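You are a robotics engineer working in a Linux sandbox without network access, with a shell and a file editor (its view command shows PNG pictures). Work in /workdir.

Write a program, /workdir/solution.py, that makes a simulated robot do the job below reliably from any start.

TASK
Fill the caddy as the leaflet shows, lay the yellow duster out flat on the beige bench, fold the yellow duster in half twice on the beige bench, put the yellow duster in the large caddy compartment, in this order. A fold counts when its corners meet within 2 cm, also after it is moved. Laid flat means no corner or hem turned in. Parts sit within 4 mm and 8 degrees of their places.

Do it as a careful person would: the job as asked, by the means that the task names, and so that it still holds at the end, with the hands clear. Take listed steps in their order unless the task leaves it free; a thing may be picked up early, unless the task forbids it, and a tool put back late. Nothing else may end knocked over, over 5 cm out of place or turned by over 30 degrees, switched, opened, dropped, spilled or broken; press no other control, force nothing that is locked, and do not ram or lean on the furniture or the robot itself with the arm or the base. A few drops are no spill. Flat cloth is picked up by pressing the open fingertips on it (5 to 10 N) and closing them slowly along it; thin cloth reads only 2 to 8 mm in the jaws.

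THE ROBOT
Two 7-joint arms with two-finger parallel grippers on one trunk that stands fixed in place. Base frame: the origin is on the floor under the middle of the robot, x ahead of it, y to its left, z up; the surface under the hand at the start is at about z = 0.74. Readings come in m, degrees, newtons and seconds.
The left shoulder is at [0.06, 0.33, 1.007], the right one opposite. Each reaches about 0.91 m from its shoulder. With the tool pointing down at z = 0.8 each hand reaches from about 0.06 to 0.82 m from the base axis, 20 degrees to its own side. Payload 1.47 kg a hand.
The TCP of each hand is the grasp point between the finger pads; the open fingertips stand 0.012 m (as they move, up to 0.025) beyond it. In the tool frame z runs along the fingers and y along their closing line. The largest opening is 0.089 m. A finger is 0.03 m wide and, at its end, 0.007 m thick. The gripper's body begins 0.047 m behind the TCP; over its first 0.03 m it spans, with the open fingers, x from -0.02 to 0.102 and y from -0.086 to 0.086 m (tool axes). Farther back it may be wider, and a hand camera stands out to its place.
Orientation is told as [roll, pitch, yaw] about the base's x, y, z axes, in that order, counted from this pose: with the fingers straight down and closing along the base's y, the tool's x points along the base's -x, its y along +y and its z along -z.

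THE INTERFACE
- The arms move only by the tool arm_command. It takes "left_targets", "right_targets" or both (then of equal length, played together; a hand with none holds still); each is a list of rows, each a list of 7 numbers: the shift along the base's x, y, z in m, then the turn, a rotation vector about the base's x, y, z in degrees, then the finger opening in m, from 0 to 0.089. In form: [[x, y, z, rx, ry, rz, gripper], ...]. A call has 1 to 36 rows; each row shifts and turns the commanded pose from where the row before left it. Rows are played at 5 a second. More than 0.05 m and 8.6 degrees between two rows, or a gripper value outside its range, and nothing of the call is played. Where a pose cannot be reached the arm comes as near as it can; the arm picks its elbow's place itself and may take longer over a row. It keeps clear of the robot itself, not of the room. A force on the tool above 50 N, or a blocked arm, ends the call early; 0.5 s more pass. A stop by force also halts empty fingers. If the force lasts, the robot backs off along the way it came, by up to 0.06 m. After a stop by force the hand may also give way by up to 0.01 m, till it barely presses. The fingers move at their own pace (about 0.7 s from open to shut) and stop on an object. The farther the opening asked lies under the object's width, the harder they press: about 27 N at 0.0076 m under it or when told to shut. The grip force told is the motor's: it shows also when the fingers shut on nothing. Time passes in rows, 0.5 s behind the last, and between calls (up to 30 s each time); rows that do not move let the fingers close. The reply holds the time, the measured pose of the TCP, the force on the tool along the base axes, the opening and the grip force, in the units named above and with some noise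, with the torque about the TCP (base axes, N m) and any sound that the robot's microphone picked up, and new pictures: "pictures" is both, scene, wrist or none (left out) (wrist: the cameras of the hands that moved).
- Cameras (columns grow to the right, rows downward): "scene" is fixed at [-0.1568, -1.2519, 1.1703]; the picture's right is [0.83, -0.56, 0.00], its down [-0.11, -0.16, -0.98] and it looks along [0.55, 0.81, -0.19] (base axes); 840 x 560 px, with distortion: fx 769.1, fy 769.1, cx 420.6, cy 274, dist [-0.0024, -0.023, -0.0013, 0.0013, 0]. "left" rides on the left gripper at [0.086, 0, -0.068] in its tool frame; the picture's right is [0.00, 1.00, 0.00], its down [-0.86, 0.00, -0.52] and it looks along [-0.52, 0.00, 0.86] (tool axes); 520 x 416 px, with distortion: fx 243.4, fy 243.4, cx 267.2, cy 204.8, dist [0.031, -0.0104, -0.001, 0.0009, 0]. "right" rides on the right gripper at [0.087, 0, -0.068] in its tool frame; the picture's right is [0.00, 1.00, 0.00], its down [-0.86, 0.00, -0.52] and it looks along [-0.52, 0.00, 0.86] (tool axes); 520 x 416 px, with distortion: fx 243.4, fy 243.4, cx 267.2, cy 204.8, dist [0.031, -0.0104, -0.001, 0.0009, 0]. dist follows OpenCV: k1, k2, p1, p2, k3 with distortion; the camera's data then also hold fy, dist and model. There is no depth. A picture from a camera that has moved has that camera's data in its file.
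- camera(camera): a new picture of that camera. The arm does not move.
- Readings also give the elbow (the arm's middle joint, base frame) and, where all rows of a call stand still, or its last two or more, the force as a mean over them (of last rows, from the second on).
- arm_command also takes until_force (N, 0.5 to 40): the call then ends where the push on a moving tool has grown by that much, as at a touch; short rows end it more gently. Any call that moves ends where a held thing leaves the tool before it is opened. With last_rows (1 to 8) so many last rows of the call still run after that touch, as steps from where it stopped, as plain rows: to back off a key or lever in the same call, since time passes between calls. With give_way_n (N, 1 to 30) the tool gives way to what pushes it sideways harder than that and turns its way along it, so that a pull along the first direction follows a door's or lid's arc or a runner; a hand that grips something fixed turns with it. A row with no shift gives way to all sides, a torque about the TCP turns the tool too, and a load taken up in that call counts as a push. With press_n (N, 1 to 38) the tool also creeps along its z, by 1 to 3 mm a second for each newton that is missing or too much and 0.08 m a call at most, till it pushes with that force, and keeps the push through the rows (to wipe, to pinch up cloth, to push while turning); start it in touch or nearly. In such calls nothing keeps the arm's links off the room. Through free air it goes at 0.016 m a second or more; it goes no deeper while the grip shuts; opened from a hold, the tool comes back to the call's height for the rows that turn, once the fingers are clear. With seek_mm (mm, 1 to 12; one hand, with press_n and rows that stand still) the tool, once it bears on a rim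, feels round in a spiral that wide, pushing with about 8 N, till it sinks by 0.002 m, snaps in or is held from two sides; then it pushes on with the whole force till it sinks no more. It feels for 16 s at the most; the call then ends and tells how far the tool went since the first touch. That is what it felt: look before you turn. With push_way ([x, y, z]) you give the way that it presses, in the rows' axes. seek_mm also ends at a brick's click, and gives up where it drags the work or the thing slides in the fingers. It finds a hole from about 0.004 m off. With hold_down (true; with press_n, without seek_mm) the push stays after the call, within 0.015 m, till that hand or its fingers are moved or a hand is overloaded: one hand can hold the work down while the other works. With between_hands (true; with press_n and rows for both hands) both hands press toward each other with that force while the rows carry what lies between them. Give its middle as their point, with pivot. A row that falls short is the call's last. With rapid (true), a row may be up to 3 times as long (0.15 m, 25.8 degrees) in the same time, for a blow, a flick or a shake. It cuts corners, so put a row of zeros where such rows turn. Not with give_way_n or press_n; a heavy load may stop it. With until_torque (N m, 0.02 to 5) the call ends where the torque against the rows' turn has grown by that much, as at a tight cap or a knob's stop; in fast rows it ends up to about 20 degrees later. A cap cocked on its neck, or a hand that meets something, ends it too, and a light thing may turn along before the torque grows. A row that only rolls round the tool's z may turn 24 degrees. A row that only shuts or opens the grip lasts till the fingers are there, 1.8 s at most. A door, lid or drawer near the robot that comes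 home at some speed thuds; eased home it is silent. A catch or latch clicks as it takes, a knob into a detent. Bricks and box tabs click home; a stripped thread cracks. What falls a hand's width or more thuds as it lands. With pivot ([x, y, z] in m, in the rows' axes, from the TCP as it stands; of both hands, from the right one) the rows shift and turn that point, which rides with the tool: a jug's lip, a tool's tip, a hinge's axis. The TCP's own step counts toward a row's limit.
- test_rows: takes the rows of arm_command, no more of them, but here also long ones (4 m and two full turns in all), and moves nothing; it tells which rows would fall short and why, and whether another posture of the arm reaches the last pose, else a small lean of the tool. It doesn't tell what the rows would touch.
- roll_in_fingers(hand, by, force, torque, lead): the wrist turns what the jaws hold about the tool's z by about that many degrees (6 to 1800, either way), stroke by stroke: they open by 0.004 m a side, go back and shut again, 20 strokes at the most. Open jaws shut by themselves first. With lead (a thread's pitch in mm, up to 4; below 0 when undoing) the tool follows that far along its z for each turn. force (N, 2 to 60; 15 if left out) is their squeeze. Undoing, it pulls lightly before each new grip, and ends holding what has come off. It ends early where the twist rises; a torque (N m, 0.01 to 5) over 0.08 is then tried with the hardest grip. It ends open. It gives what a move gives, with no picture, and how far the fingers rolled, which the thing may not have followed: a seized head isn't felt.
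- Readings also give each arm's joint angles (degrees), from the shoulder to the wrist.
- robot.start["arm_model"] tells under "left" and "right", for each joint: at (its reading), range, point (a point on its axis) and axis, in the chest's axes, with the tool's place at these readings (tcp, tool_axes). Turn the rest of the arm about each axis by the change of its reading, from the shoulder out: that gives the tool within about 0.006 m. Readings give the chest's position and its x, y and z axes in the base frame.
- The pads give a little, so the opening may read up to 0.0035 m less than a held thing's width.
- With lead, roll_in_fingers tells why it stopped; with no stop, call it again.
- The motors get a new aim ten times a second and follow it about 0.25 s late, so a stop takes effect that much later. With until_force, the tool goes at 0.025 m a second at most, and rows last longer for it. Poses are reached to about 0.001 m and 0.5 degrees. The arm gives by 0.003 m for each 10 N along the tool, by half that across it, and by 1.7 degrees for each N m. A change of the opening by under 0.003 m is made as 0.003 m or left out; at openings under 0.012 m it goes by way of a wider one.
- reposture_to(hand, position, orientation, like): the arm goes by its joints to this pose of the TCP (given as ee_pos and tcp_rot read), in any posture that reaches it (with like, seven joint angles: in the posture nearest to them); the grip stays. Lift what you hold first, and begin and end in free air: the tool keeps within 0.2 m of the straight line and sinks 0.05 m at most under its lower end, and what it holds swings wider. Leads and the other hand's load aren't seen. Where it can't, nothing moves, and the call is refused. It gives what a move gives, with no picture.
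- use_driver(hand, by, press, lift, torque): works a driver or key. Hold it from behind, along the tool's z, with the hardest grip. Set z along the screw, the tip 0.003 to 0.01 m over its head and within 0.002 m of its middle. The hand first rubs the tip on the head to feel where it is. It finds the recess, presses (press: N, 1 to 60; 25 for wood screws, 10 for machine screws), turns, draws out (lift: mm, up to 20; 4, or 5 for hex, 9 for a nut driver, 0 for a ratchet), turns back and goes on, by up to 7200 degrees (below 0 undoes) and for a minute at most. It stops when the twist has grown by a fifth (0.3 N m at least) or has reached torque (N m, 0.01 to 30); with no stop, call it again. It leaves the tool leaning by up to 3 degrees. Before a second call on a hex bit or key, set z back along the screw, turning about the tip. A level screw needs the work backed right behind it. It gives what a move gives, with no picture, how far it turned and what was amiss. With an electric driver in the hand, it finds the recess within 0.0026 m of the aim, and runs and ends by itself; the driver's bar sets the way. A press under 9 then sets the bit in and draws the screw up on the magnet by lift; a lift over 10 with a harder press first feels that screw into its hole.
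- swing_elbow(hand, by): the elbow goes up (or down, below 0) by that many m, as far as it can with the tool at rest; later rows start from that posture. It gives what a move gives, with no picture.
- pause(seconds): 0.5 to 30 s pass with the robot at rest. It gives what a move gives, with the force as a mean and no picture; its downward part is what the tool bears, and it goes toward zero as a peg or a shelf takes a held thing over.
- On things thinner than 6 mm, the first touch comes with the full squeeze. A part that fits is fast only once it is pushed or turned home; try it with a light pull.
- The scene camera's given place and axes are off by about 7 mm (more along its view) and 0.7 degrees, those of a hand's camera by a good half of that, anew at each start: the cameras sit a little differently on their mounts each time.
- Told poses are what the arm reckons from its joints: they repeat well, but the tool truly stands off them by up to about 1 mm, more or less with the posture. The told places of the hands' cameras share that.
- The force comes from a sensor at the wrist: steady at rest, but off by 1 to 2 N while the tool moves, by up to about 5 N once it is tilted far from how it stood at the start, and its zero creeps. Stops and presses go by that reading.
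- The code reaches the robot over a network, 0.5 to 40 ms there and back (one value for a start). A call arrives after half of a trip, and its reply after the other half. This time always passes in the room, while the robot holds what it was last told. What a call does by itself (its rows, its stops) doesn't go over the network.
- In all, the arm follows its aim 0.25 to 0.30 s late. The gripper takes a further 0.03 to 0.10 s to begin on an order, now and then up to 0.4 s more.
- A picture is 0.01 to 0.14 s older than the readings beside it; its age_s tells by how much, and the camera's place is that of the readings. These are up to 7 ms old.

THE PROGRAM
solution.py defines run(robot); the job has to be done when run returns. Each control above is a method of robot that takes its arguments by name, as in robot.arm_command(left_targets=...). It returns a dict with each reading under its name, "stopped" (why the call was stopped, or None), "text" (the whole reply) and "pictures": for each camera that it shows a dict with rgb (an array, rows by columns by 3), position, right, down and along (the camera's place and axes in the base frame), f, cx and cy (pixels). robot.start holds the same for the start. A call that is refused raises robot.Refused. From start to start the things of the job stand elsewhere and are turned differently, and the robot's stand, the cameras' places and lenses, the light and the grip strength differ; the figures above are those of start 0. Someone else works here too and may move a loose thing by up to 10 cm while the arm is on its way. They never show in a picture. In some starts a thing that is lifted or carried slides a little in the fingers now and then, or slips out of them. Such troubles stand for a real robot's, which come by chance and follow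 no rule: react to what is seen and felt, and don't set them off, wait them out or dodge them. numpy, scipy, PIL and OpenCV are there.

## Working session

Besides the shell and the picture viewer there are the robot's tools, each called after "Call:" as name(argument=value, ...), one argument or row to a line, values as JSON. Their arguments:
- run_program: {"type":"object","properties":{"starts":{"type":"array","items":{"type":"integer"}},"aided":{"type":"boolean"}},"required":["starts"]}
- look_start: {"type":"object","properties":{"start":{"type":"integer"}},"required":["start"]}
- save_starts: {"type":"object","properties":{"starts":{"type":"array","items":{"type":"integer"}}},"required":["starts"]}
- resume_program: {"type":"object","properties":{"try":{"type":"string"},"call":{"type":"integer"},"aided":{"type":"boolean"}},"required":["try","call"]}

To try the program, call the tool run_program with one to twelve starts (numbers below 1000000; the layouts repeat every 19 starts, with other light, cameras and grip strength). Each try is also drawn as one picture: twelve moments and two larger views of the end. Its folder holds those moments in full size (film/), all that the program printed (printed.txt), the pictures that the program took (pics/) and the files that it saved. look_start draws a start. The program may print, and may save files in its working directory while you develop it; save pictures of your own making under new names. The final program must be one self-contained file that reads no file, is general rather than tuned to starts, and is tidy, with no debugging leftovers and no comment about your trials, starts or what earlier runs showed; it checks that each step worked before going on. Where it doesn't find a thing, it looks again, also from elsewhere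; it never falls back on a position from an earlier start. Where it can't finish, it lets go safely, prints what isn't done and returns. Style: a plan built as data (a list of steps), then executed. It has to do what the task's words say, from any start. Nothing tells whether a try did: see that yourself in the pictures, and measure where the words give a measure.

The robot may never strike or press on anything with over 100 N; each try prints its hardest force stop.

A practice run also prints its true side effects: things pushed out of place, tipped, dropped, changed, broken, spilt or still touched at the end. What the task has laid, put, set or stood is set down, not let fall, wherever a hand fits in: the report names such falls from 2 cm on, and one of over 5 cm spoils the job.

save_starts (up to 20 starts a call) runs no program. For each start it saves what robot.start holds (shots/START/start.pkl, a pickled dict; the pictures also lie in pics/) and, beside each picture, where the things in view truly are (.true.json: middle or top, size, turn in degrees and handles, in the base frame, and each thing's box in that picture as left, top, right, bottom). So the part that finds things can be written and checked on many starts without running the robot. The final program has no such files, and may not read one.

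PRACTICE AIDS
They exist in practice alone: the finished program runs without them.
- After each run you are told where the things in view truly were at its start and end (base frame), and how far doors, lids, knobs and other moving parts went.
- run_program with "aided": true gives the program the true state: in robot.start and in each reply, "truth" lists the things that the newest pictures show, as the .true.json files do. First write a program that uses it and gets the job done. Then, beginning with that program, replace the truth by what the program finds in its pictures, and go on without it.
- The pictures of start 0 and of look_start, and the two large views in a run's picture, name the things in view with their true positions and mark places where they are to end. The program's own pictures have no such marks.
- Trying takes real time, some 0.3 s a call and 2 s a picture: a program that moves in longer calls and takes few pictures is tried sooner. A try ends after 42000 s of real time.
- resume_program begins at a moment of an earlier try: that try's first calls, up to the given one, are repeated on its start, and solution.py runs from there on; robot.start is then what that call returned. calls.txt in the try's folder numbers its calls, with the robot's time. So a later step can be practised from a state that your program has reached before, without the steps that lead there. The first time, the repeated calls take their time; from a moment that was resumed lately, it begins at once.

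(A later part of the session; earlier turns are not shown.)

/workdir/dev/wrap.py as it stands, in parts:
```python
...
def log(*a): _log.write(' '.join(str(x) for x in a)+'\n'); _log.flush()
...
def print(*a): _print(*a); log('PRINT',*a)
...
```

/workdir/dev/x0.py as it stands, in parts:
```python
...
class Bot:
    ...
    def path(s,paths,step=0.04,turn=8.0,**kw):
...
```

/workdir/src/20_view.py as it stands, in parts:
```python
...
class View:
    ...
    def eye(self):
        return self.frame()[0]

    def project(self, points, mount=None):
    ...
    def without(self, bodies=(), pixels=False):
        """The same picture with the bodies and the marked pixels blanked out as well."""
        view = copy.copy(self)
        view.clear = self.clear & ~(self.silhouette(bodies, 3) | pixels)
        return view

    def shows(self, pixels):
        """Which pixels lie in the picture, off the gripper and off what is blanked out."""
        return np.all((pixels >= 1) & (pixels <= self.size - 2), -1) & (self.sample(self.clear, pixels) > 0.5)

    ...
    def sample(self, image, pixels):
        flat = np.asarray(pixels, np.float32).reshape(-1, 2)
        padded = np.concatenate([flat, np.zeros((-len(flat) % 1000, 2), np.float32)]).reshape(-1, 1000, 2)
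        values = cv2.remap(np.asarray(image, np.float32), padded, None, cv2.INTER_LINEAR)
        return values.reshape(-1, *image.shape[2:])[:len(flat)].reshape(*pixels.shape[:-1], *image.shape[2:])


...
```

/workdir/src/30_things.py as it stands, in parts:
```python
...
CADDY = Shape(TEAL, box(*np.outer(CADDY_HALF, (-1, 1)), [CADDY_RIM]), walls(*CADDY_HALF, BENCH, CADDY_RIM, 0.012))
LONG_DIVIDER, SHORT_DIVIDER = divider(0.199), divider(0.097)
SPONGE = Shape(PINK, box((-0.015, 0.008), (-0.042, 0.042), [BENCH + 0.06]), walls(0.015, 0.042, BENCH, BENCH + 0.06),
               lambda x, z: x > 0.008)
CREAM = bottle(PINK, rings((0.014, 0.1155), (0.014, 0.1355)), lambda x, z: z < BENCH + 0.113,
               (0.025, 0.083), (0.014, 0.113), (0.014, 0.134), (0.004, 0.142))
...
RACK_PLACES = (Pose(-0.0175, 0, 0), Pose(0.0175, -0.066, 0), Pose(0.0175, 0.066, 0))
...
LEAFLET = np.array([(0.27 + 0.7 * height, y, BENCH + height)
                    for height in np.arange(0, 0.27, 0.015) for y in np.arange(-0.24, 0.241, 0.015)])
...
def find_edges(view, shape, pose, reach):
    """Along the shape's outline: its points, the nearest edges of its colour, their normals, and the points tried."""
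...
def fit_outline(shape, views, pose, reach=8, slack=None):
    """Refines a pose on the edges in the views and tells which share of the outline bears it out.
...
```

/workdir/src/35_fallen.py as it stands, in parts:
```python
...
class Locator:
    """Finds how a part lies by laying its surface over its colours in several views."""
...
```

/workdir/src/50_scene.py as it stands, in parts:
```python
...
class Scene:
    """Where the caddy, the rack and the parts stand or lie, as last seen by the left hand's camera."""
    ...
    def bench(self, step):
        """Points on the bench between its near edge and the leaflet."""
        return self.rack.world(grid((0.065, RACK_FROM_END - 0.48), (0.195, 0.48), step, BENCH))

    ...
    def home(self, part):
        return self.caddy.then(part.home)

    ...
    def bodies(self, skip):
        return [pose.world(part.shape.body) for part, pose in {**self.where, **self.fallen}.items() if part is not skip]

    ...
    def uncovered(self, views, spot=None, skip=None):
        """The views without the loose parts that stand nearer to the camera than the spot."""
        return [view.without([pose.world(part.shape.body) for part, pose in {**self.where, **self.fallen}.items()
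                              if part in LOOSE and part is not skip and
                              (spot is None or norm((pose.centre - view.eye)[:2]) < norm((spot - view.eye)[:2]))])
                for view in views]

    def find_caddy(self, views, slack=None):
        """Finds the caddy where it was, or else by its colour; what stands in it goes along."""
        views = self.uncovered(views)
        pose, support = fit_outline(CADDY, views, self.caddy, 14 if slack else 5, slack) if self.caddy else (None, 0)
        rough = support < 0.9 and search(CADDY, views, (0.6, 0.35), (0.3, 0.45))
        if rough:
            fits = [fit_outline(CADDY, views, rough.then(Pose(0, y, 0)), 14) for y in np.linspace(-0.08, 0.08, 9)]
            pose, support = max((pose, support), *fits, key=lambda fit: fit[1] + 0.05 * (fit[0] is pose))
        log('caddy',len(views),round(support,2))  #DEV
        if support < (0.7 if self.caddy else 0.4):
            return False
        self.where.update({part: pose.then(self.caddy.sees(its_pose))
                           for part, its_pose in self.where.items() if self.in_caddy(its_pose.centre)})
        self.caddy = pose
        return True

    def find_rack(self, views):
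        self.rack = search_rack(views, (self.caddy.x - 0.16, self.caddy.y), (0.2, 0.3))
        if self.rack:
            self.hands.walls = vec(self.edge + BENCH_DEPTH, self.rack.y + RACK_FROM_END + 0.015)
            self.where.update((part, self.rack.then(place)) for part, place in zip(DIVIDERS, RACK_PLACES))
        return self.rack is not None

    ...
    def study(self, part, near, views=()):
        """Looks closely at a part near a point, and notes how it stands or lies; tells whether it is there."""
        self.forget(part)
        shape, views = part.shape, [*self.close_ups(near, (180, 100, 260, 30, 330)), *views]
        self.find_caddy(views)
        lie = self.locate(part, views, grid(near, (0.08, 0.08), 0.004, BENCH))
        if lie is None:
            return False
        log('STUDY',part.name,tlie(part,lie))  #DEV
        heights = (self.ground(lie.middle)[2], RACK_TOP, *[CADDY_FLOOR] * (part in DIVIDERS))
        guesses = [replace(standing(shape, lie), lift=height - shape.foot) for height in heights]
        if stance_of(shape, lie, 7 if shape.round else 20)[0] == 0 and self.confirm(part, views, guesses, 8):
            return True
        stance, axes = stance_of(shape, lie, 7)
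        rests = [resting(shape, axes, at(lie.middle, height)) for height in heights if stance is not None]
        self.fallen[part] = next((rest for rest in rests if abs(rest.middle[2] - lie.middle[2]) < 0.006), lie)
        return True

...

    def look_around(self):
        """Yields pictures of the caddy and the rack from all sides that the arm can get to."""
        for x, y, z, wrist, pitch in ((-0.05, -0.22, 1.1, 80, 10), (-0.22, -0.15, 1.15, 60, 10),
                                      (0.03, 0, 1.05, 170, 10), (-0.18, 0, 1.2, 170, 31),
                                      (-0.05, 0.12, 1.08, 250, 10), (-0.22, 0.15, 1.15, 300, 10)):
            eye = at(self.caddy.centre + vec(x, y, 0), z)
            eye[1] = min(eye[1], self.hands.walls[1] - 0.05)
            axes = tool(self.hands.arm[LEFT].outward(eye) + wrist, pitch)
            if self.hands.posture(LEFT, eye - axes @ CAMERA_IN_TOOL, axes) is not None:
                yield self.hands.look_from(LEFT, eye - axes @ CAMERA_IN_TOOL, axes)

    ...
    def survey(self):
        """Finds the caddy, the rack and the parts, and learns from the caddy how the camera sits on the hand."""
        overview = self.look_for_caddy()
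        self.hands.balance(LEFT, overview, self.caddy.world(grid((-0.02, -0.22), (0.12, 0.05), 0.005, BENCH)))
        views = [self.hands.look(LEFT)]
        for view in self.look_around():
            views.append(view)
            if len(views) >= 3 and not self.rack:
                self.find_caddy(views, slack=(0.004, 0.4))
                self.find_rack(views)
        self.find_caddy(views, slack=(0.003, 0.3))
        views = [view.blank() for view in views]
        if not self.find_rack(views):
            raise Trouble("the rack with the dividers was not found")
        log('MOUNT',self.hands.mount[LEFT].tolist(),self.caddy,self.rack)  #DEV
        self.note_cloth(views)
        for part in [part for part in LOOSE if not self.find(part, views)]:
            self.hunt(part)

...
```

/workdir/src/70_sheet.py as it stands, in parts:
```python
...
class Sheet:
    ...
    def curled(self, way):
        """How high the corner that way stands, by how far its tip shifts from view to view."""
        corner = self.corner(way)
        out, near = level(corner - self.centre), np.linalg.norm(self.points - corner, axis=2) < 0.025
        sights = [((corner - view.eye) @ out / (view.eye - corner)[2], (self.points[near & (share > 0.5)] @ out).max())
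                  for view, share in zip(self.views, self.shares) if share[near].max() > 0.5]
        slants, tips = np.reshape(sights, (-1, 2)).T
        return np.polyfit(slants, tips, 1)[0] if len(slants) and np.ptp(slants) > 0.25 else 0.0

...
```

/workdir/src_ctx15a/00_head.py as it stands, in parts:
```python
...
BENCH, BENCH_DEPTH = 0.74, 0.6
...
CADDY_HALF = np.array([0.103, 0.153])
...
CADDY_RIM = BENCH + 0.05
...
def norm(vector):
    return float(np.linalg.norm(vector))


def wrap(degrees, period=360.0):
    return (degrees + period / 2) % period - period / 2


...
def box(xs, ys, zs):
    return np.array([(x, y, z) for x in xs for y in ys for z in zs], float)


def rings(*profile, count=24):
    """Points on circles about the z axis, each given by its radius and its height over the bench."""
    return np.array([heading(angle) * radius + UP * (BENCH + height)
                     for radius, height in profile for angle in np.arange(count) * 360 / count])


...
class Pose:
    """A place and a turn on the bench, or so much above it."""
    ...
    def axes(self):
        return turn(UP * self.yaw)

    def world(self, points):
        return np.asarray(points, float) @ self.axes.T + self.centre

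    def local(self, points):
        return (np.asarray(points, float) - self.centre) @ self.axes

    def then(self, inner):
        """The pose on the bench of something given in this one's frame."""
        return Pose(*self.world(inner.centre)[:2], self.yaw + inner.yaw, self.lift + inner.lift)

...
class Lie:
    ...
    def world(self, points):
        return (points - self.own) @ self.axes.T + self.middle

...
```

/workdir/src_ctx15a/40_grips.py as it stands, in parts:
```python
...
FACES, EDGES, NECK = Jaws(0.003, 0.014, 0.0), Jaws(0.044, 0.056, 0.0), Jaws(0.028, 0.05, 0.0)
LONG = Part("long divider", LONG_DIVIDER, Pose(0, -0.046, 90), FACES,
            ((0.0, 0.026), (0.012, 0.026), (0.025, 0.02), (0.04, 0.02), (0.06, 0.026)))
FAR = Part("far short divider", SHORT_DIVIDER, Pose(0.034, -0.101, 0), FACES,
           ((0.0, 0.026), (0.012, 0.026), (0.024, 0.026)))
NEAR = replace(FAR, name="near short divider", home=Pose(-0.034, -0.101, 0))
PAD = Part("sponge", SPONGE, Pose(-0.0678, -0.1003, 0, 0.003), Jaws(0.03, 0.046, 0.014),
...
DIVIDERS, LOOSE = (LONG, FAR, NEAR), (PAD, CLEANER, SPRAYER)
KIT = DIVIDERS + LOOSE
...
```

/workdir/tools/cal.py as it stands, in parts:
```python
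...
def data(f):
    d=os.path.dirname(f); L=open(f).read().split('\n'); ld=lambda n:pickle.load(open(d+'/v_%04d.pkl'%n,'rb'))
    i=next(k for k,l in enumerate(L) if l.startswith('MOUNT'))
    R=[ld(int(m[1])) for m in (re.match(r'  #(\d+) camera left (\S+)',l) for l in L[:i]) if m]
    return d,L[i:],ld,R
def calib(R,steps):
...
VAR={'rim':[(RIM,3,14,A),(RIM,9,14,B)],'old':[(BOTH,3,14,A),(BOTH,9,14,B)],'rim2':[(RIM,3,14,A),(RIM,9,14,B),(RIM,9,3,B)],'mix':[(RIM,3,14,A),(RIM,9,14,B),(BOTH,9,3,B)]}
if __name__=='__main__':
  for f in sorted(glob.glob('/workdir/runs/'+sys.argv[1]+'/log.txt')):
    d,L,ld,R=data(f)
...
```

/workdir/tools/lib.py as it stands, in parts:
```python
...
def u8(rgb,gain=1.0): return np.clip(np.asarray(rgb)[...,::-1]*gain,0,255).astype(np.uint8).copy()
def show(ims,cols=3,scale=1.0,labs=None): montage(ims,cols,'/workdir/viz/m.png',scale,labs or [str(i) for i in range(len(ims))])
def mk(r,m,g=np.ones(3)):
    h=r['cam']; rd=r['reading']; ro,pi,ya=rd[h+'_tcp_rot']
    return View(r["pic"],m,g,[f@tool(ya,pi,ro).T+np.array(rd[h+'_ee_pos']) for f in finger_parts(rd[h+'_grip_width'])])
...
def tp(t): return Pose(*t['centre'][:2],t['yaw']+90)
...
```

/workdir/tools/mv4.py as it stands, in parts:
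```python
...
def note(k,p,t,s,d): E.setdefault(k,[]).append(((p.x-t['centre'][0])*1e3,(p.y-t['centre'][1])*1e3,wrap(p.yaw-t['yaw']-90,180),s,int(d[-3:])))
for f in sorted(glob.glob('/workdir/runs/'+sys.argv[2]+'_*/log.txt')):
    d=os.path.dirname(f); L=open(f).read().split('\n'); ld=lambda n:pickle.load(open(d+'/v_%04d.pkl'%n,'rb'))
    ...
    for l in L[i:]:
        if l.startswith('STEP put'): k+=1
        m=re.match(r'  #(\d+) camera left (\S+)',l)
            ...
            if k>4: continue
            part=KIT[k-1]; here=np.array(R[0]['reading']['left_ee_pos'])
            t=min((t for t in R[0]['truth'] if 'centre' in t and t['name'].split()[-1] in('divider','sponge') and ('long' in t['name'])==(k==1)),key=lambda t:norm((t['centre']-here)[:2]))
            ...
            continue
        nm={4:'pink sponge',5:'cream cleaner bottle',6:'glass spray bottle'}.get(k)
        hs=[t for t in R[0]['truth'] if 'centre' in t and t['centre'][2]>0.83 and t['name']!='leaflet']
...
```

```bash
cd /workdir/tools; cat > cal2.py <<'E'
from cal import *
def evaluate(f,variants,E):
  d,L,ld,R0=data(f); cache={}
  def L_(n):
      if n not in cache: cache[n]=ld(n)
      return cache[n]
  for var,fn in variants.items():
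    mount,g,c,su,V=fn(R0) if callable(fn) else calib(R0,fn); s=Scene(None)
    def note(k,p,t,su): E.setdefault((k,var),[]).append(((p.x-t['centre'][0])*1e3,(p.y-t['centre'][1])*1e3,wrap(p.yaw-t['yaw']-90,180),su,int(d[-3:])))
    k=0; cams=[]
    for l in L:
        if l.startswith('STEP put'): k+=1
        if l.startswith('STEP check') or l.startswith('PRINT'): break
        m=re.match(r'  #(\d+) camera left (\S+)',l)
        if m: cams.append(int(m[1])); tag=m[2]
        kind='sight' if m and tag.startswith('sight') else 'three' if l.startswith('caddy 3') else 'take' if m and tag.startswith('take<') else None
        if not kind: continue
        R=[L_(n) for n in cams[-{'three':3}.get(kind,1):]]; T={t['name']:t for r in R for t in r['truth']}
        if 'caddy' not in T: continue
        V=[mk(r,mount,g) for r in R]; part=KIT[k-1]; nm={1:'long divider',2:'short divider',3:'short divider',4:'pink sponge',5:'cream cleaner bottle',6:'glass spray bottle'}[k]
        s.caddy=tp(T['caddy']); s.where={q:s.home(q) for q in KIT[:k-1]}
        for q,n in zip(LOOSE,('pink sponge','cream cleaner bottle','glass spray bottle')):
            if q not in s.where and n in T and T[n]['centre'][2]<0.83: s.where[q]=tp(T[n])
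        if kind in('take','three'):
            here=np.array(R[0]['reading']['left_ee_pos']) if kind=='take' else s.home(part).centre
            t=min((t for r in R for t in r['truth'] if t['name']==nm),key=lambda t:norm((t['centre']-here)[:2]),default=None)
            if t and t['tilt']<2 and abs(t['centre'][2]-part.shape.middle[2])<0.005:
                p,su=fit_outline(part.shape,s.uncovered(V,tp(t).centre,part),replace(tp(t),lift=part.home.lift*(kind=='three')),5 if kind=='take' else 8)
                note(kind+'_'+'xDDDSCG'[k],p,t,su)
        if kind=='take': continue
        hs=[t for t in R[0]['truth'] if 'centre' in t and t['centre'][2]>0.83 and t['name']==nm]
        if kind=='sight' and hs: V=[V[0].without([replace(tp(hs[0]),lift=hs[0]['centre'][2]-part.shape.middle[2]).world(part.shape.body)])]
        p,su=fit_outline(CADDY,s.uncovered(V),s.caddy,5); note(kind,p,T['caddy'],su)
def report(E):
  for k,v in sorted(E.items()):
    v=np.array(v); e=np.hypot(v[:,0],v[:,1])
    print(k[0].ljust(8),k[1].ljust(5),len(v),'rms',np.sqrt((e**2).mean()).round(2),'mean',v[:,:3].mean(0).round(2),'max',e.max().round(1),int(v[e.argmax(),4]),'sup',np.percentile(v[:,3],[0,3,10,50]).round(2),int(v[v[:,3].argmin(),4]))
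def one(f):
    E={}; evaluate(f,VS,E); return E
def main(vs,pat):
    global VS; VS=vs
    import multiprocessing as mp
    E={}
    with mp.Pool(2) as P:
        for e in P.map(one,sorted(sum((glob.glob('/workdir/runs/'+p+'_*/log.txt') for p in pat),[]))):
            for k,v in e.items(): E.setdefault(k,[]).extend(v)
    report(E)
if __name__=='__main__': main({k:VAR[k] for k in ('rim','old')},['089','091'])
E
time OMP_NUM_THREADS=1 python cal2.py
```

```text
sight    old   113 rms 0.89 mean [-0.07  0.07  0.18] max 2.2 515 sup [0.88 0.99 1.   1.  ] 546
sight    rim   113 rms 0.86 mean [-0.02  0.14  0.1 ] max 1.9 508 sup [0.7  0.88 0.99 1.  ] 510
take_C   old   36 rms 1.53 mean [-0.37  0.42  0.  ] max 4.6 517 sup [0.32 0.42 0.45 0.7 ] 514
take_C   rim   36 rms 1.22 mean [-0.32  0.32  0.  ] max 2.9 517 sup [0.39 0.4  0.51 0.82] 514
take_D   old   130 rms 0.7 mean [-0.15  0.26  0.06] max 1.9 510 sup [0.77 0.91 0.99 1.  ] 544
take_D   rim   130 rms 0.76 mean [-0.08  0.09 -0.03] max 2.1 510 sup [0.76 0.89 0.98 1.  ] 544
take_G   old   30 rms 0.75 mean [ 0.03 -0.04  0.  ] max 1.4 544 sup [0.44 0.45 0.52 0.78] 543
take_G   rim   30 rms 0.88 mean [-0.04 -0.1   0.  ] max 1.7 544 sup [0.45 0.45 0.52 0.78] 514
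take_S   old   40 rms 1.23 mean [0.19 0.27 0.28] max 2.1 546 sup [0.85 0.86 0.87 0.94] 545
take_S   rim   40 rms 0.88 mean [0.08 0.21 0.19] max 1.6 510 sup [0.88 0.88 0.89 0.94] 512
three    old   83 rms 0.83 mean [-0.16 -0.01  0.23] max 2.0 515 sup [0.92 0.92 0.94 0.98] 510
three    rim   83 rms 0.86 mean [0.01 0.16 0.15] max 2.0 510 sup [0.93 0.94 0.95 0.99] 548
three_C  old   11 rms 0.61 mean [-0.15  0.06 -0.  ] max 1.1 546 sup [0.75 0.75 0.75 0.82] 510
three_C  rim   11 rms 0.62 mean [-0.13  0.16 -0.  ] max 1.1 546 sup [0.63 0.64 0.65 0.71] 510
three_D  old   45 rms 0.92 mean [0.2  0.36 0.12] max 1.9 510 sup [0.96 0.98 1.   1.  ] 551
three_D  rim   45 rms 1.0 mean [0.35 0.36 0.02] max 2.1 510 sup [0.66 0.72 0.89 1.  ] 548
three_G  old   6 rms 0.42 mean [-0.04 -0.08  0.  ] max 0.6 510 sup [0.54 0.55 0.55 0.56] 514
three_G  rim   6 rms 0.42 mean [-0.09 -0.11  0.  ] max 0.6 546 sup [0.54 0.54 0.54 0.56] 514
three_S  old   18 rms 0.8 mean [-0.2  -0.06  0.13] max 1.6 515 sup [0.99 0.99 0.99 0.99] 510
three_S  rim   18 rms 0.77 mean [-0.15 -0.11 -0.01] max 1.5 515 sup [0.98 0.98 0.99 1.  ] 510
real	0m49.469s
user	1m33.511s
sys	0m0.539s
```

```bash
cd /workdir/tools; cat > a.py <<'E'
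from cal2 import *
main({'old':VAR['old'],'mix':VAR['mix'],'mix2':[(RIM,3,14,A),(BOTH,3,3,A),(RIM,9,14,A),(BOTH,9,3,A)]},['084','087','089','091'])
E
time OMP_NUM_THREADS=1 python a.py
```

```text
sight    mix   199 rms 0.98 mean [-0.   -0.06  0.13] max 2.5 403 sup [0.88 0.99 1.   1.  ] 546
sight    mix2  199 rms 0.99 mean [-0.   -0.06  0.13] max 2.5 403 sup [0.88 0.99 1.   1.  ] 546
sight    old   199 rms 0.99 mean [-0.01 -0.07  0.13] max 2.5 403 sup [0.88 0.99 1.   1.  ] 546
take_C   mix   62 rms 1.37 mean [-0.37  0.38  0.  ] max 4.6 517 sup [0.32 0.39 0.45 0.68] 514
take_C   mix2  62 rms 1.37 mean [-0.37  0.38  0.  ] max 4.6 517 sup [0.32 0.39 0.45 0.68] 514
take_C   old   62 rms 1.38 mean [-0.38  0.39  0.  ] max 4.6 517 sup [0.32 0.39 0.45 0.68] 514
take_D   mix   238 rms 0.76 mean [-0.08  0.16  0.06] max 2.2 403 sup [0.77 0.91 0.99 1.  ] 418
take_D   mix2  238 rms 0.76 mean [-0.08  0.16  0.06] max 2.2 403 sup [0.77 0.91 0.99 1.  ] 418
take_D   old   238 rms 0.75 mean [-0.08  0.14  0.06] max 2.2 403 sup [0.76 0.91 0.99 1.  ] 418
take_G   mix   54 rms 0.85 mean [-0.05 -0.14  0.  ] max 2.2 432 sup [0.44 0.49 0.56 0.8 ] 543
take_G   mix2  54 rms 0.86 mean [-0.05 -0.14  0.  ] max 2.2 432 sup [0.44 0.49 0.56 0.8 ] 543
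take_G   old   54 rms 0.87 mean [-0.05 -0.14  0.  ] max 2.1 432 sup [0.44 0.49 0.56 0.8 ] 543
take_S   mix   68 rms 1.29 mean [0.24 0.01 0.27] max 2.4 403 sup [0.83 0.86 0.88 0.92] 545
take_S   mix2  68 rms 1.29 mean [0.25 0.02 0.27] max 2.4 403 sup [0.83 0.86 0.87 0.92] 545
take_S   old   68 rms 1.29 mean [0.25 0.   0.27] max 2.4 403 sup [0.85 0.86 0.88 0.92] 431
three    mix   148 rms 0.94 mean [-0.07 -0.18  0.18] max 2.0 515 sup [0.92 0.92 0.94 0.98] 408
three    mix2  148 rms 0.94 mean [-0.07 -0.18  0.18] max 2.0 515 sup [0.92 0.92 0.94 0.98] 408
three    old   148 rms 0.95 mean [-0.07 -0.18  0.18] max 2.0 515 sup [0.92 0.92 0.94 0.98] 408
three_C  mix   20 rms 0.79 mean [-0.12  0.05 -0.  ] max 1.9 403 sup [0.6  0.66 0.71 0.81] 403
three_C  mix2  20 rms 0.79 mean [-0.12  0.05 -0.  ] max 1.9 403 sup [0.61 0.67 0.71 0.81] 403
three_C  old   20 rms 0.79 mean [-0.11  0.05 -0.  ] max 1.9 403 sup [0.6  0.65 0.73 0.82] 403
three_D  mix   77 rms 0.93 mean [0.19 0.25 0.1 ] max 1.9 510 sup [0.96 0.99 0.99 1.  ] 551
three_D  mix2  77 rms 0.93 mean [0.19 0.25 0.11] max 1.9 510 sup [0.96 0.99 0.99 1.  ] 551
three_D  old   77 rms 0.93 mean [0.2  0.25 0.11] max 1.9 510 sup [0.96 0.99 0.99 1.  ] 551
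three_G  mix   13 rms 0.72 mean [-0.08 -0.34  0.  ] max 1.3 408 sup [0.49 0.5  0.51 0.56] 432
three_G  mix2  13 rms 0.72 mean [-0.08 -0.34  0.  ] max 1.3 408 sup [0.49 0.5  0.51 0.56] 432
three_G  old   13 rms 0.72 mean [-0.08 -0.34  0.  ] max 1.3 408 sup [0.49 0.5  0.51 0.56] 432
three_S  mix   33 rms 0.78 mean [-0.25 -0.12  0.13] max 1.6 515 sup [0.97 0.98 0.99 0.99] 342
three_S  mix2  33 rms 0.78 mean [-0.25 -0.12  0.13] max 1.6 515 sup [0.97 0.98 0.99 0.99] 342
three_S  old   33 rms 0.78 mean [-0.25 -0.12  0.13] max 1.6 515 sup [0.97 0.98 0.99 0.99] 342
real	2m37.922s
user	4m51.478s
sys	0m1.108s
```

```bash
cd /workdir/tools; cat > a.py <<'E'
from cal2 import *
ims=[];labs=[]
for f in sorted(glob.glob('/workdir/runs/089_*/log.txt'))[3:10]:
    d,L,ld,R0=data(f); mount,g,c,su,V=calib(R0,VAR['mix']); k=0; n=0
    for l in L:
        if l.startswith('STEP put'): k+=1; n=0
        m=re.match(r'  #(\d+) camera left take',l)
        if m and k in(5,6) and n<2:
            n+=1; r=ld(int(m[1])); t=next(t for t in r['truth'] if t['name']==('cream cleaner bottle','glass spray bottle')[k-5]); v=mk(r,mount,g); sh=KIT[k-1].shape
            p,su=fit_outline(sh,[v],tp(t),5); pts,ed,nm,tr=find_edges(v,sh,tp(t),5)
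            im=cv2.resize(u8(v.rgb,1.3),None,fx=2,fy=2)
            for q in v.project(tp(t).world(pts)): cv2.circle(im,tuple(int(x) for x in q*2+1),1,(0,255,0),-1)
            for q in ed: cv2.circle(im,tuple(int(x) for x in q*2+1),1,(0,255,255),-1)
            x,y=np.clip((v.project(tp(t).world(sh.outline)).mean(0)*2).astype(int),120,[920,712]); ims.append(im[y-120:y+120,x-120:x+120]); labs.append(f'{d[-3:]} {su:.2f} {norm(p.centre-tp(t).centre)*1e3:.1f}')
show(ims,8,1.0,labs)
E
python a.py
```

```text
(no output)
```

View /workdir/viz/m.png

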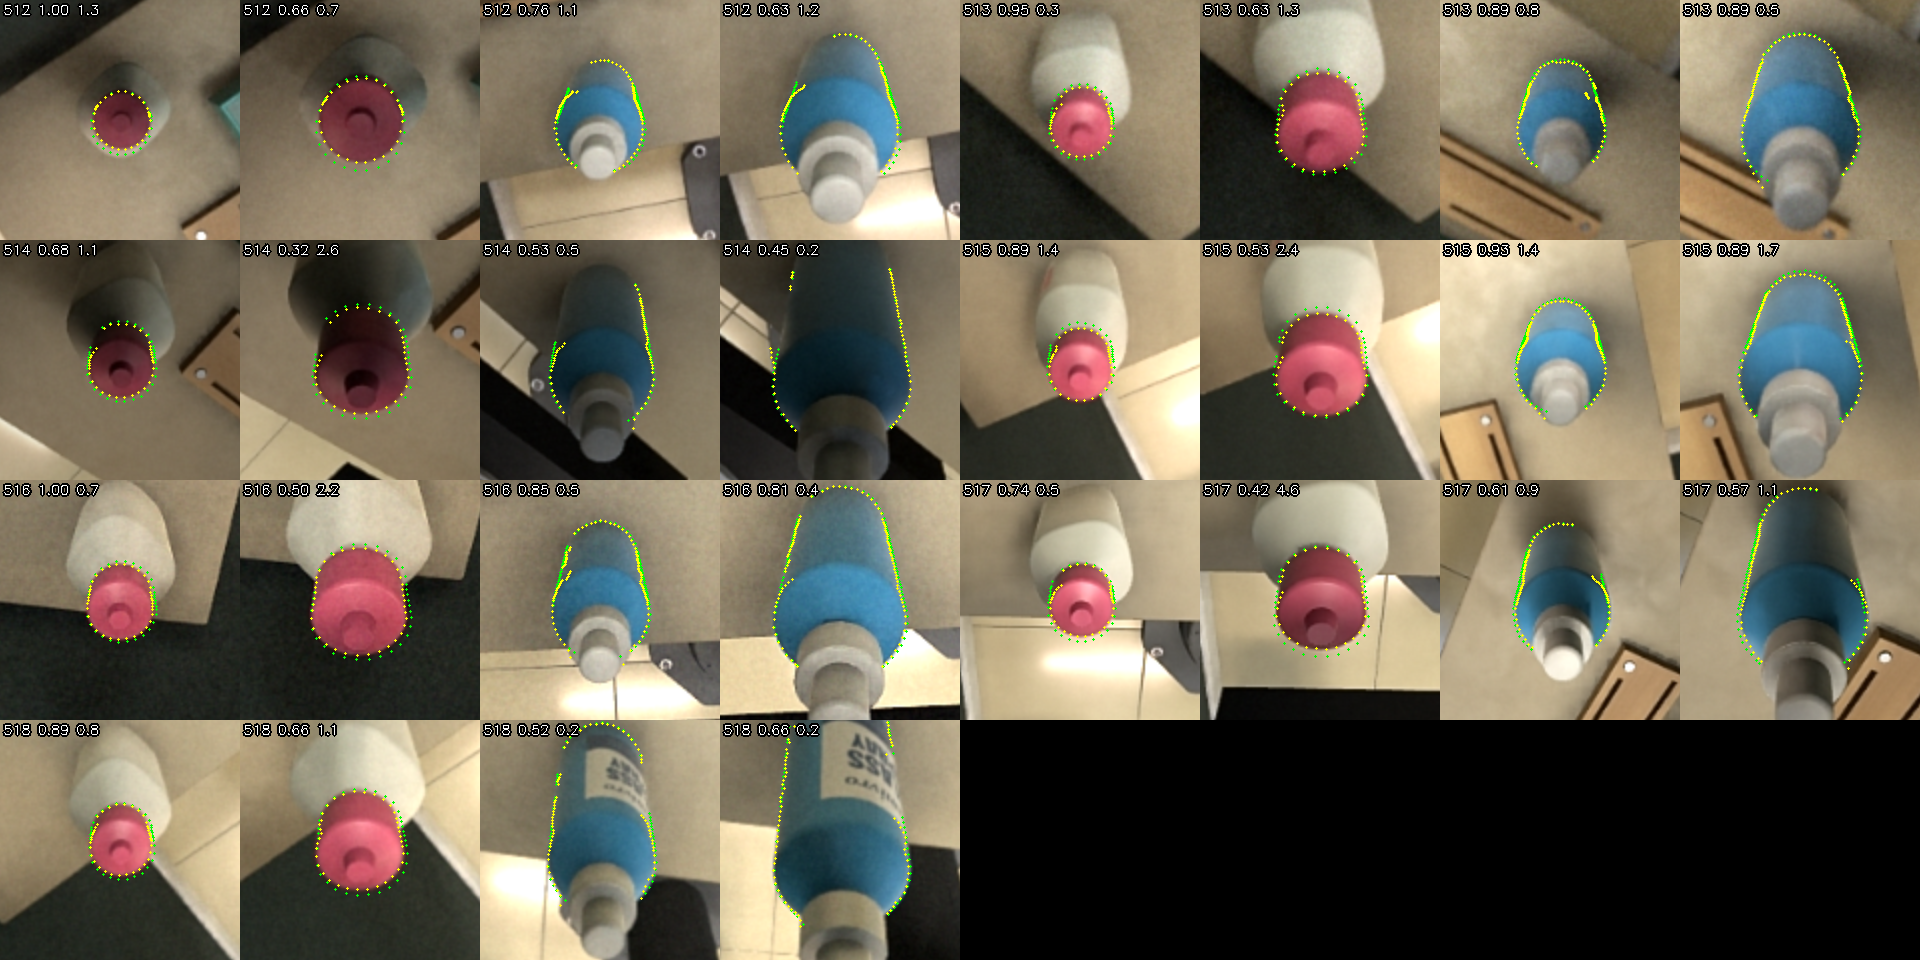

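```bash
cd /workdir/tools; cat > a.py <<'E'
from cal2 import *
D=[]
for f in sorted(glob.glob('/workdir/runs/089_*/log.txt')+glob.glob('/workdir/runs/091_*/log.txt')):
    d,L,ld,R0=data(f); mount,g,c,su,V=calib(R0,VAR['mix']); k=0; n=0
    for l in L:
        if l.startswith('STEP put'): k+=1; n=0
        m=re.match(r'  #(\d+) camera left (take|look_from<look_at<read_label)',l)
        if m and k==5 and n<4:
            n+=1; r=ld(int(m[1])); t=next((t for t in r['truth'] if t['name']=='cream cleaner bottle'),None)
            if t and t['tilt']==0 and abs(t['centre'][2]-0.811)<0.001: D.append((mk(r,mount,g),tp(t)))
def ev(r0,z0,r1,z1):
    CREAM.outline=rings((r0/1e3,z0/1e3),(r1/1e3,z1/1e3)); F=[fit_outline(CREAM,[v],t,5) for v,t in D]
    su=np.array([f[1] for f in F]); e=np.array([norm(f[0].centre-t.centre)*1e3 for f,(v,t) in zip(F,D)])
    return su,e
x=np.array([13.5,116.5,13.5,134.0]); best=-1
print(len(D)); su,e=ev(14,115.5,14,135.5); print('old',np.percentile(su,[0,10,50]).round(2),np.sqrt((e**2).mean()).round(2),e.max().round(1))
for it in range(2):
  for k in range(4):
    for s in ((0,0.5,-0.5) if best<0 else (0.5,-0.5)):
        while True:
            y=x.copy(); y[k]+=s*(1 if k%2 else 0.5); su,e=ev(*y); m=su.mean()-0.1*np.sqrt((e**2).mean())
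            if m<=best: break
            best,x=m,y; print(x,np.percentile(su,[0,10,50]).round(2),np.sqrt((e**2).mean()).round(2),e.max().round(1),flush=True)
E
time python a.py
```

```text
88
old [0.32 0.76 0.95] 1.01 3.0
[ 13.5 116.5  13.5 134. ] [0.83 0.92 1.  ] 0.85 2.6
[ 13.25 116.5   13.5  134.  ] [0.83 0.92 1.  ] 0.85 2.4
[ 13.25 116.    13.5  134.  ] [0.81 0.92 1.  ] 0.86 2.7
[ 13.25 116.    13.5  134.5 ] [0.81 0.92 1.  ] 0.86 2.4
[ 13.25 116.    13.25 134.5 ] [0.83 0.94 1.  ] 0.86 2.6
[ 13.25 116.    13.   134.5 ] [0.83 0.94 1.  ] 0.87 2.8
[ 13.25 116.    13.   135.  ] [0.83 0.94 1.  ] 0.85 2.5
real	1m17.311s
user	1m35.499s
sys	0m0.505s
```

```bash
cd /workdir; python - <<'E'
import sys; sys.path.insert(0,'tools'); from sub import sub
sub('30_things.py',('rings((0.014, 0.1155), (0.014, 0.1355))','rings((0.0133, 0.116), (0.0133, 0.1345))'),
('''LONG_DIVIDER, SHORT_DIVIDER =''','''CADDY_AND_FOOT = replace(CADDY, outline=box(*np.outer(CADDY_HALF, (-1, 1)), (BENCH, CADDY_RIM)))
LONG_DIVIDER, SHORT_DIVIDER ='''))
sub('70_sheet.py',('share[near].max() > 0.5','share[near].max(initial=0) > 0.5'))
sub('50_scene.py',('def find_caddy(self, views, slack=None):','def find_caddy(self, views):'),
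('self.caddy, 14 if slack else 5, slack) if','self.caddy, 5) if'),
('''    def find_rack(self, views):''','''    def calibrate(self, views):
        """Learns how the camera sits on the hand: from the caddy's rim, then from its foot as well."""
        for shape, reach in ((CADDY, 14), (CADDY_AND_FOOT, 3)):
            self.caddy, _ = fit_outline(shape, views, self.caddy, reach, slack=(0.004, 0.4))
            log('calib',len(views),round(_,2))  #DEV

    def find_rack(self, views):'''),
('self.find_caddy(views, slack=(0.004, 0.4))','self.calibrate(views)'),
('self.find_caddy(views, slack=(0.003, 0.3))','self.calibrate(views)'),
('"""Finds the caddy, the rack and the parts, and learns from the caddy how the camera sits on the hand."""','"""Finds the caddy, the rack and the parts."""'))
E
cd tools; cat > a.py <<'E'
from cal2 import *
ims=[];labs=[]
for f in sorted(glob.glob('/workdir/runs/091_*/log.txt'))[:6]:
    d,L,ld,R0=data(f); mount,g,c,su,V=calib(R0,VAR['mix'])
    for ax,sg in product((0,1),(-1,1)):
        u,z=np.meshgrid(np.arange(0.16,-0.16,-0.001),np.arange(0.06,-0.01,-0.001)); P=np.zeros(u.shape+(3,)); P[...,ax]=sg*CADDY_HALF[ax]; P[...,1-ax]=u; P[...,2]=BENCH+z
        v=max(V,key=lambda v:(sg*c.local(v.eye)[ax]-CADDY_HALF[ax])/(v.eye[2]-BENCH)*v.shows(v.project(c.world(P))).mean())
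        ims.append(u8(v.sample(v.rgb,v.project(c.world(P))),1.5)); labs.append(f'{ax}{sg}')
show(ims,4,1.5,labs)
E
python a.py
```

```text
(no output)
```

View /workdir/viz/m.png

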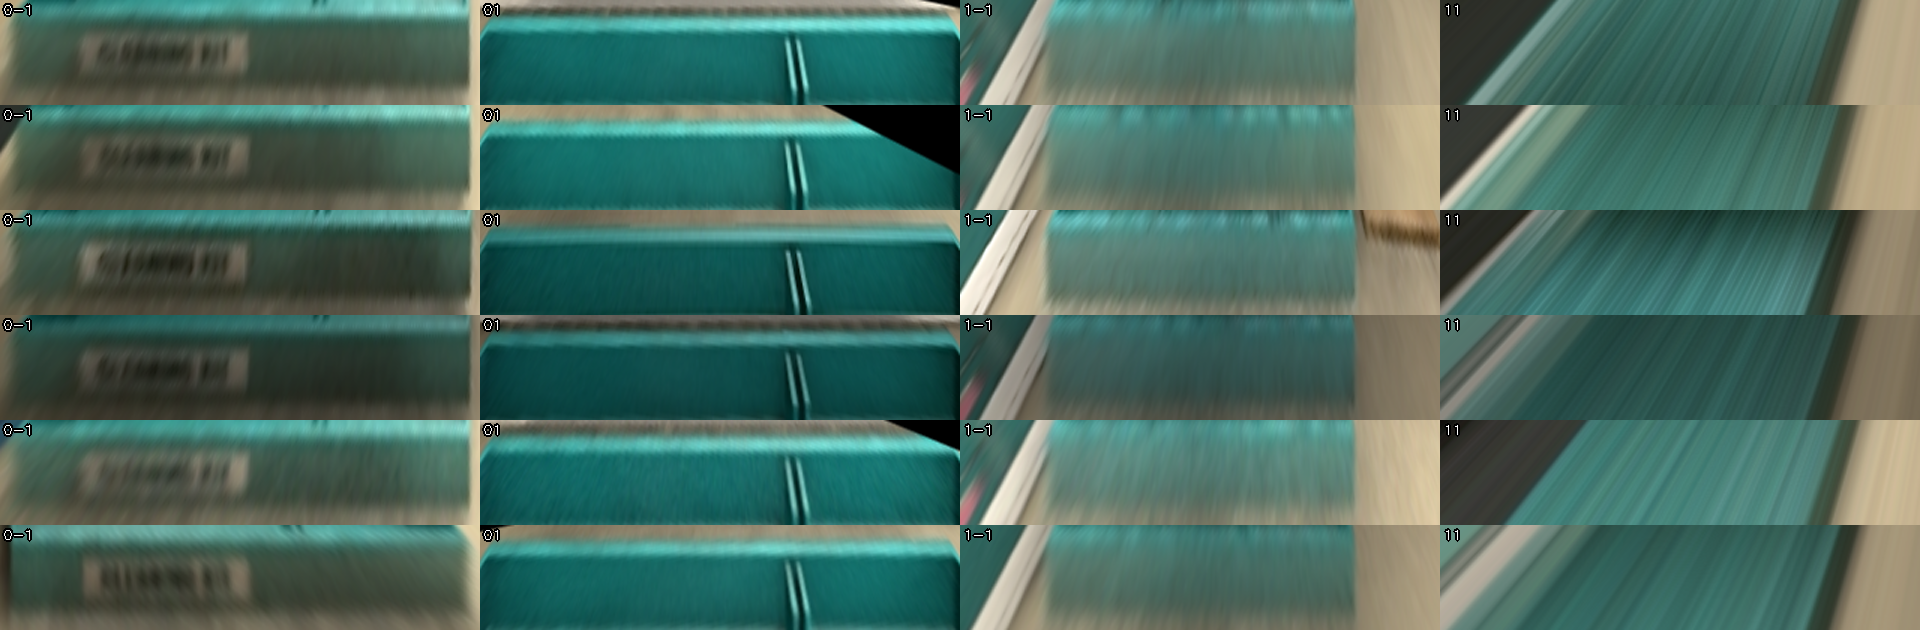

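```bash
cd /workdir/tools; cat > hunts.py <<'E'
"""replays the hunts of dev runs"""
from cal import *
NM={'long divider':'long divider','far short divider':'short divider','near short divider':'short divider','sponge':'pink sponge','cream cleaner':'cream cleaner bottle','glass spray':'glass spray bottle'}
def cases(pats):
  for f in sorted(sum((glob.glob('/workdir/runs/'+p+'/log.txt') for p in pats),[])):
    txt=open(f).read()
    if 'STUDY' not in txt or 'MOUNT' not in txt: continue
    try: d,L,ld,R0=data(f)
    except FileNotFoundError: continue
    mount,g,c,su,V=calib(R0,VAR['mix']); rack=Pose(*(np.array(eval(re.findall(r'\(.*?\)',L[0])[1]))[:3]*(1e-3,1e-3,1))); around=[]; close=[]; last=''; k=0
    for l in L:
        if l.startswith('STEP put'): k+=1
        m=re.match(r'  #(\d+) camera left (\S+)',l)
        if m:
            tag=m[2]
            if 'look_around' in tag: around=(around if tag==last else [])+[int(m[1])]; close=[]
            elif 'close_ups' in tag: close.append(int(m[1]))
            else: around,close=[],[]
            last=tag
        if l.startswith('SITS'): around,close=[],[]
        m=re.match(r'STUDY (.*?) at',l)
        if m:
            part=next(p for p in KIT if p.name==m[1]); RA,RC=[ld(n) for n in around],[ld(n) for n in close[-5:]]
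            T={(t['name'],tuple(t['centre'])):t for r in RA+RC for t in r['truth'] if 'centre' in t}.values()
            s=Scene(None); s.rack=rack; s.caddy=next((tp(t) for t in T if t['name']=='caddy'),c); mine=None
            VA,VC=[mk(r,mount,g) for r in RA],[mk(r,mount,g) for r in RC]
            for p in KIT:
                ts=[t for t in T if t['name']==NM[p.name]]
                if p.shape is SHORT_DIVIDER:
                    exp=lambda q:s.home(q) if KIT.index(q)<k-1 else rack.then(RACK_PLACES[KIT.index(q)])
                    if p is part: o=exp(FAR if p is NEAR else NEAR); ts=sorted(ts,key=lambda t:-norm((t['centre']-o.centre)[:2]))
                    else: ts=sorted(ts,key=lambda t:norm((t['centre']-exp(p).centre)[:2]))
                if not ts: continue
                t=ts[0]
                if p is part: mine=t
                elif t['tilt']<5: s.where[p]=replace(tp(t),lift=t['centre'][2]-p.shape.middle[2])
            s.find_caddy(VA+VC)
            if mine: yield f'{d[-12:]}#{close[-1]}',s,part,mine,VA,VC
            around,close,last=[],[],''
def desc(lie,t): return 'None' if lie is None else f"{np.round((lie.middle-t['centre'])*1e3).astype(int)} t{math.degrees(math.acos(np.clip(lie.axes[2,2],-1,1))):.0f}"
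E
cat > a.py <<'E'
from hunts import *
ims=[]
for name,s,part,t,VA,VC in cases(['091_start54[78]']):
    if not VA: continue
    for v in (VA+VC)[1::2]+[VC[-1]]:
        v=v.without([s.rack.world(LEAFLET), *s.bodies(part)]); e=Locator(part.shape,[v],s.caddy,s.bench(0.015).reshape(-1,3)).images[0]
        im=u8(v.rgb); im[~v.clear]//=2; im[...,2]=np.maximum(im[...,2],e[...,0]*255); ims.append(im)
show(ims,4,0.9)
E
python a.py
```

```text
(no output)
```

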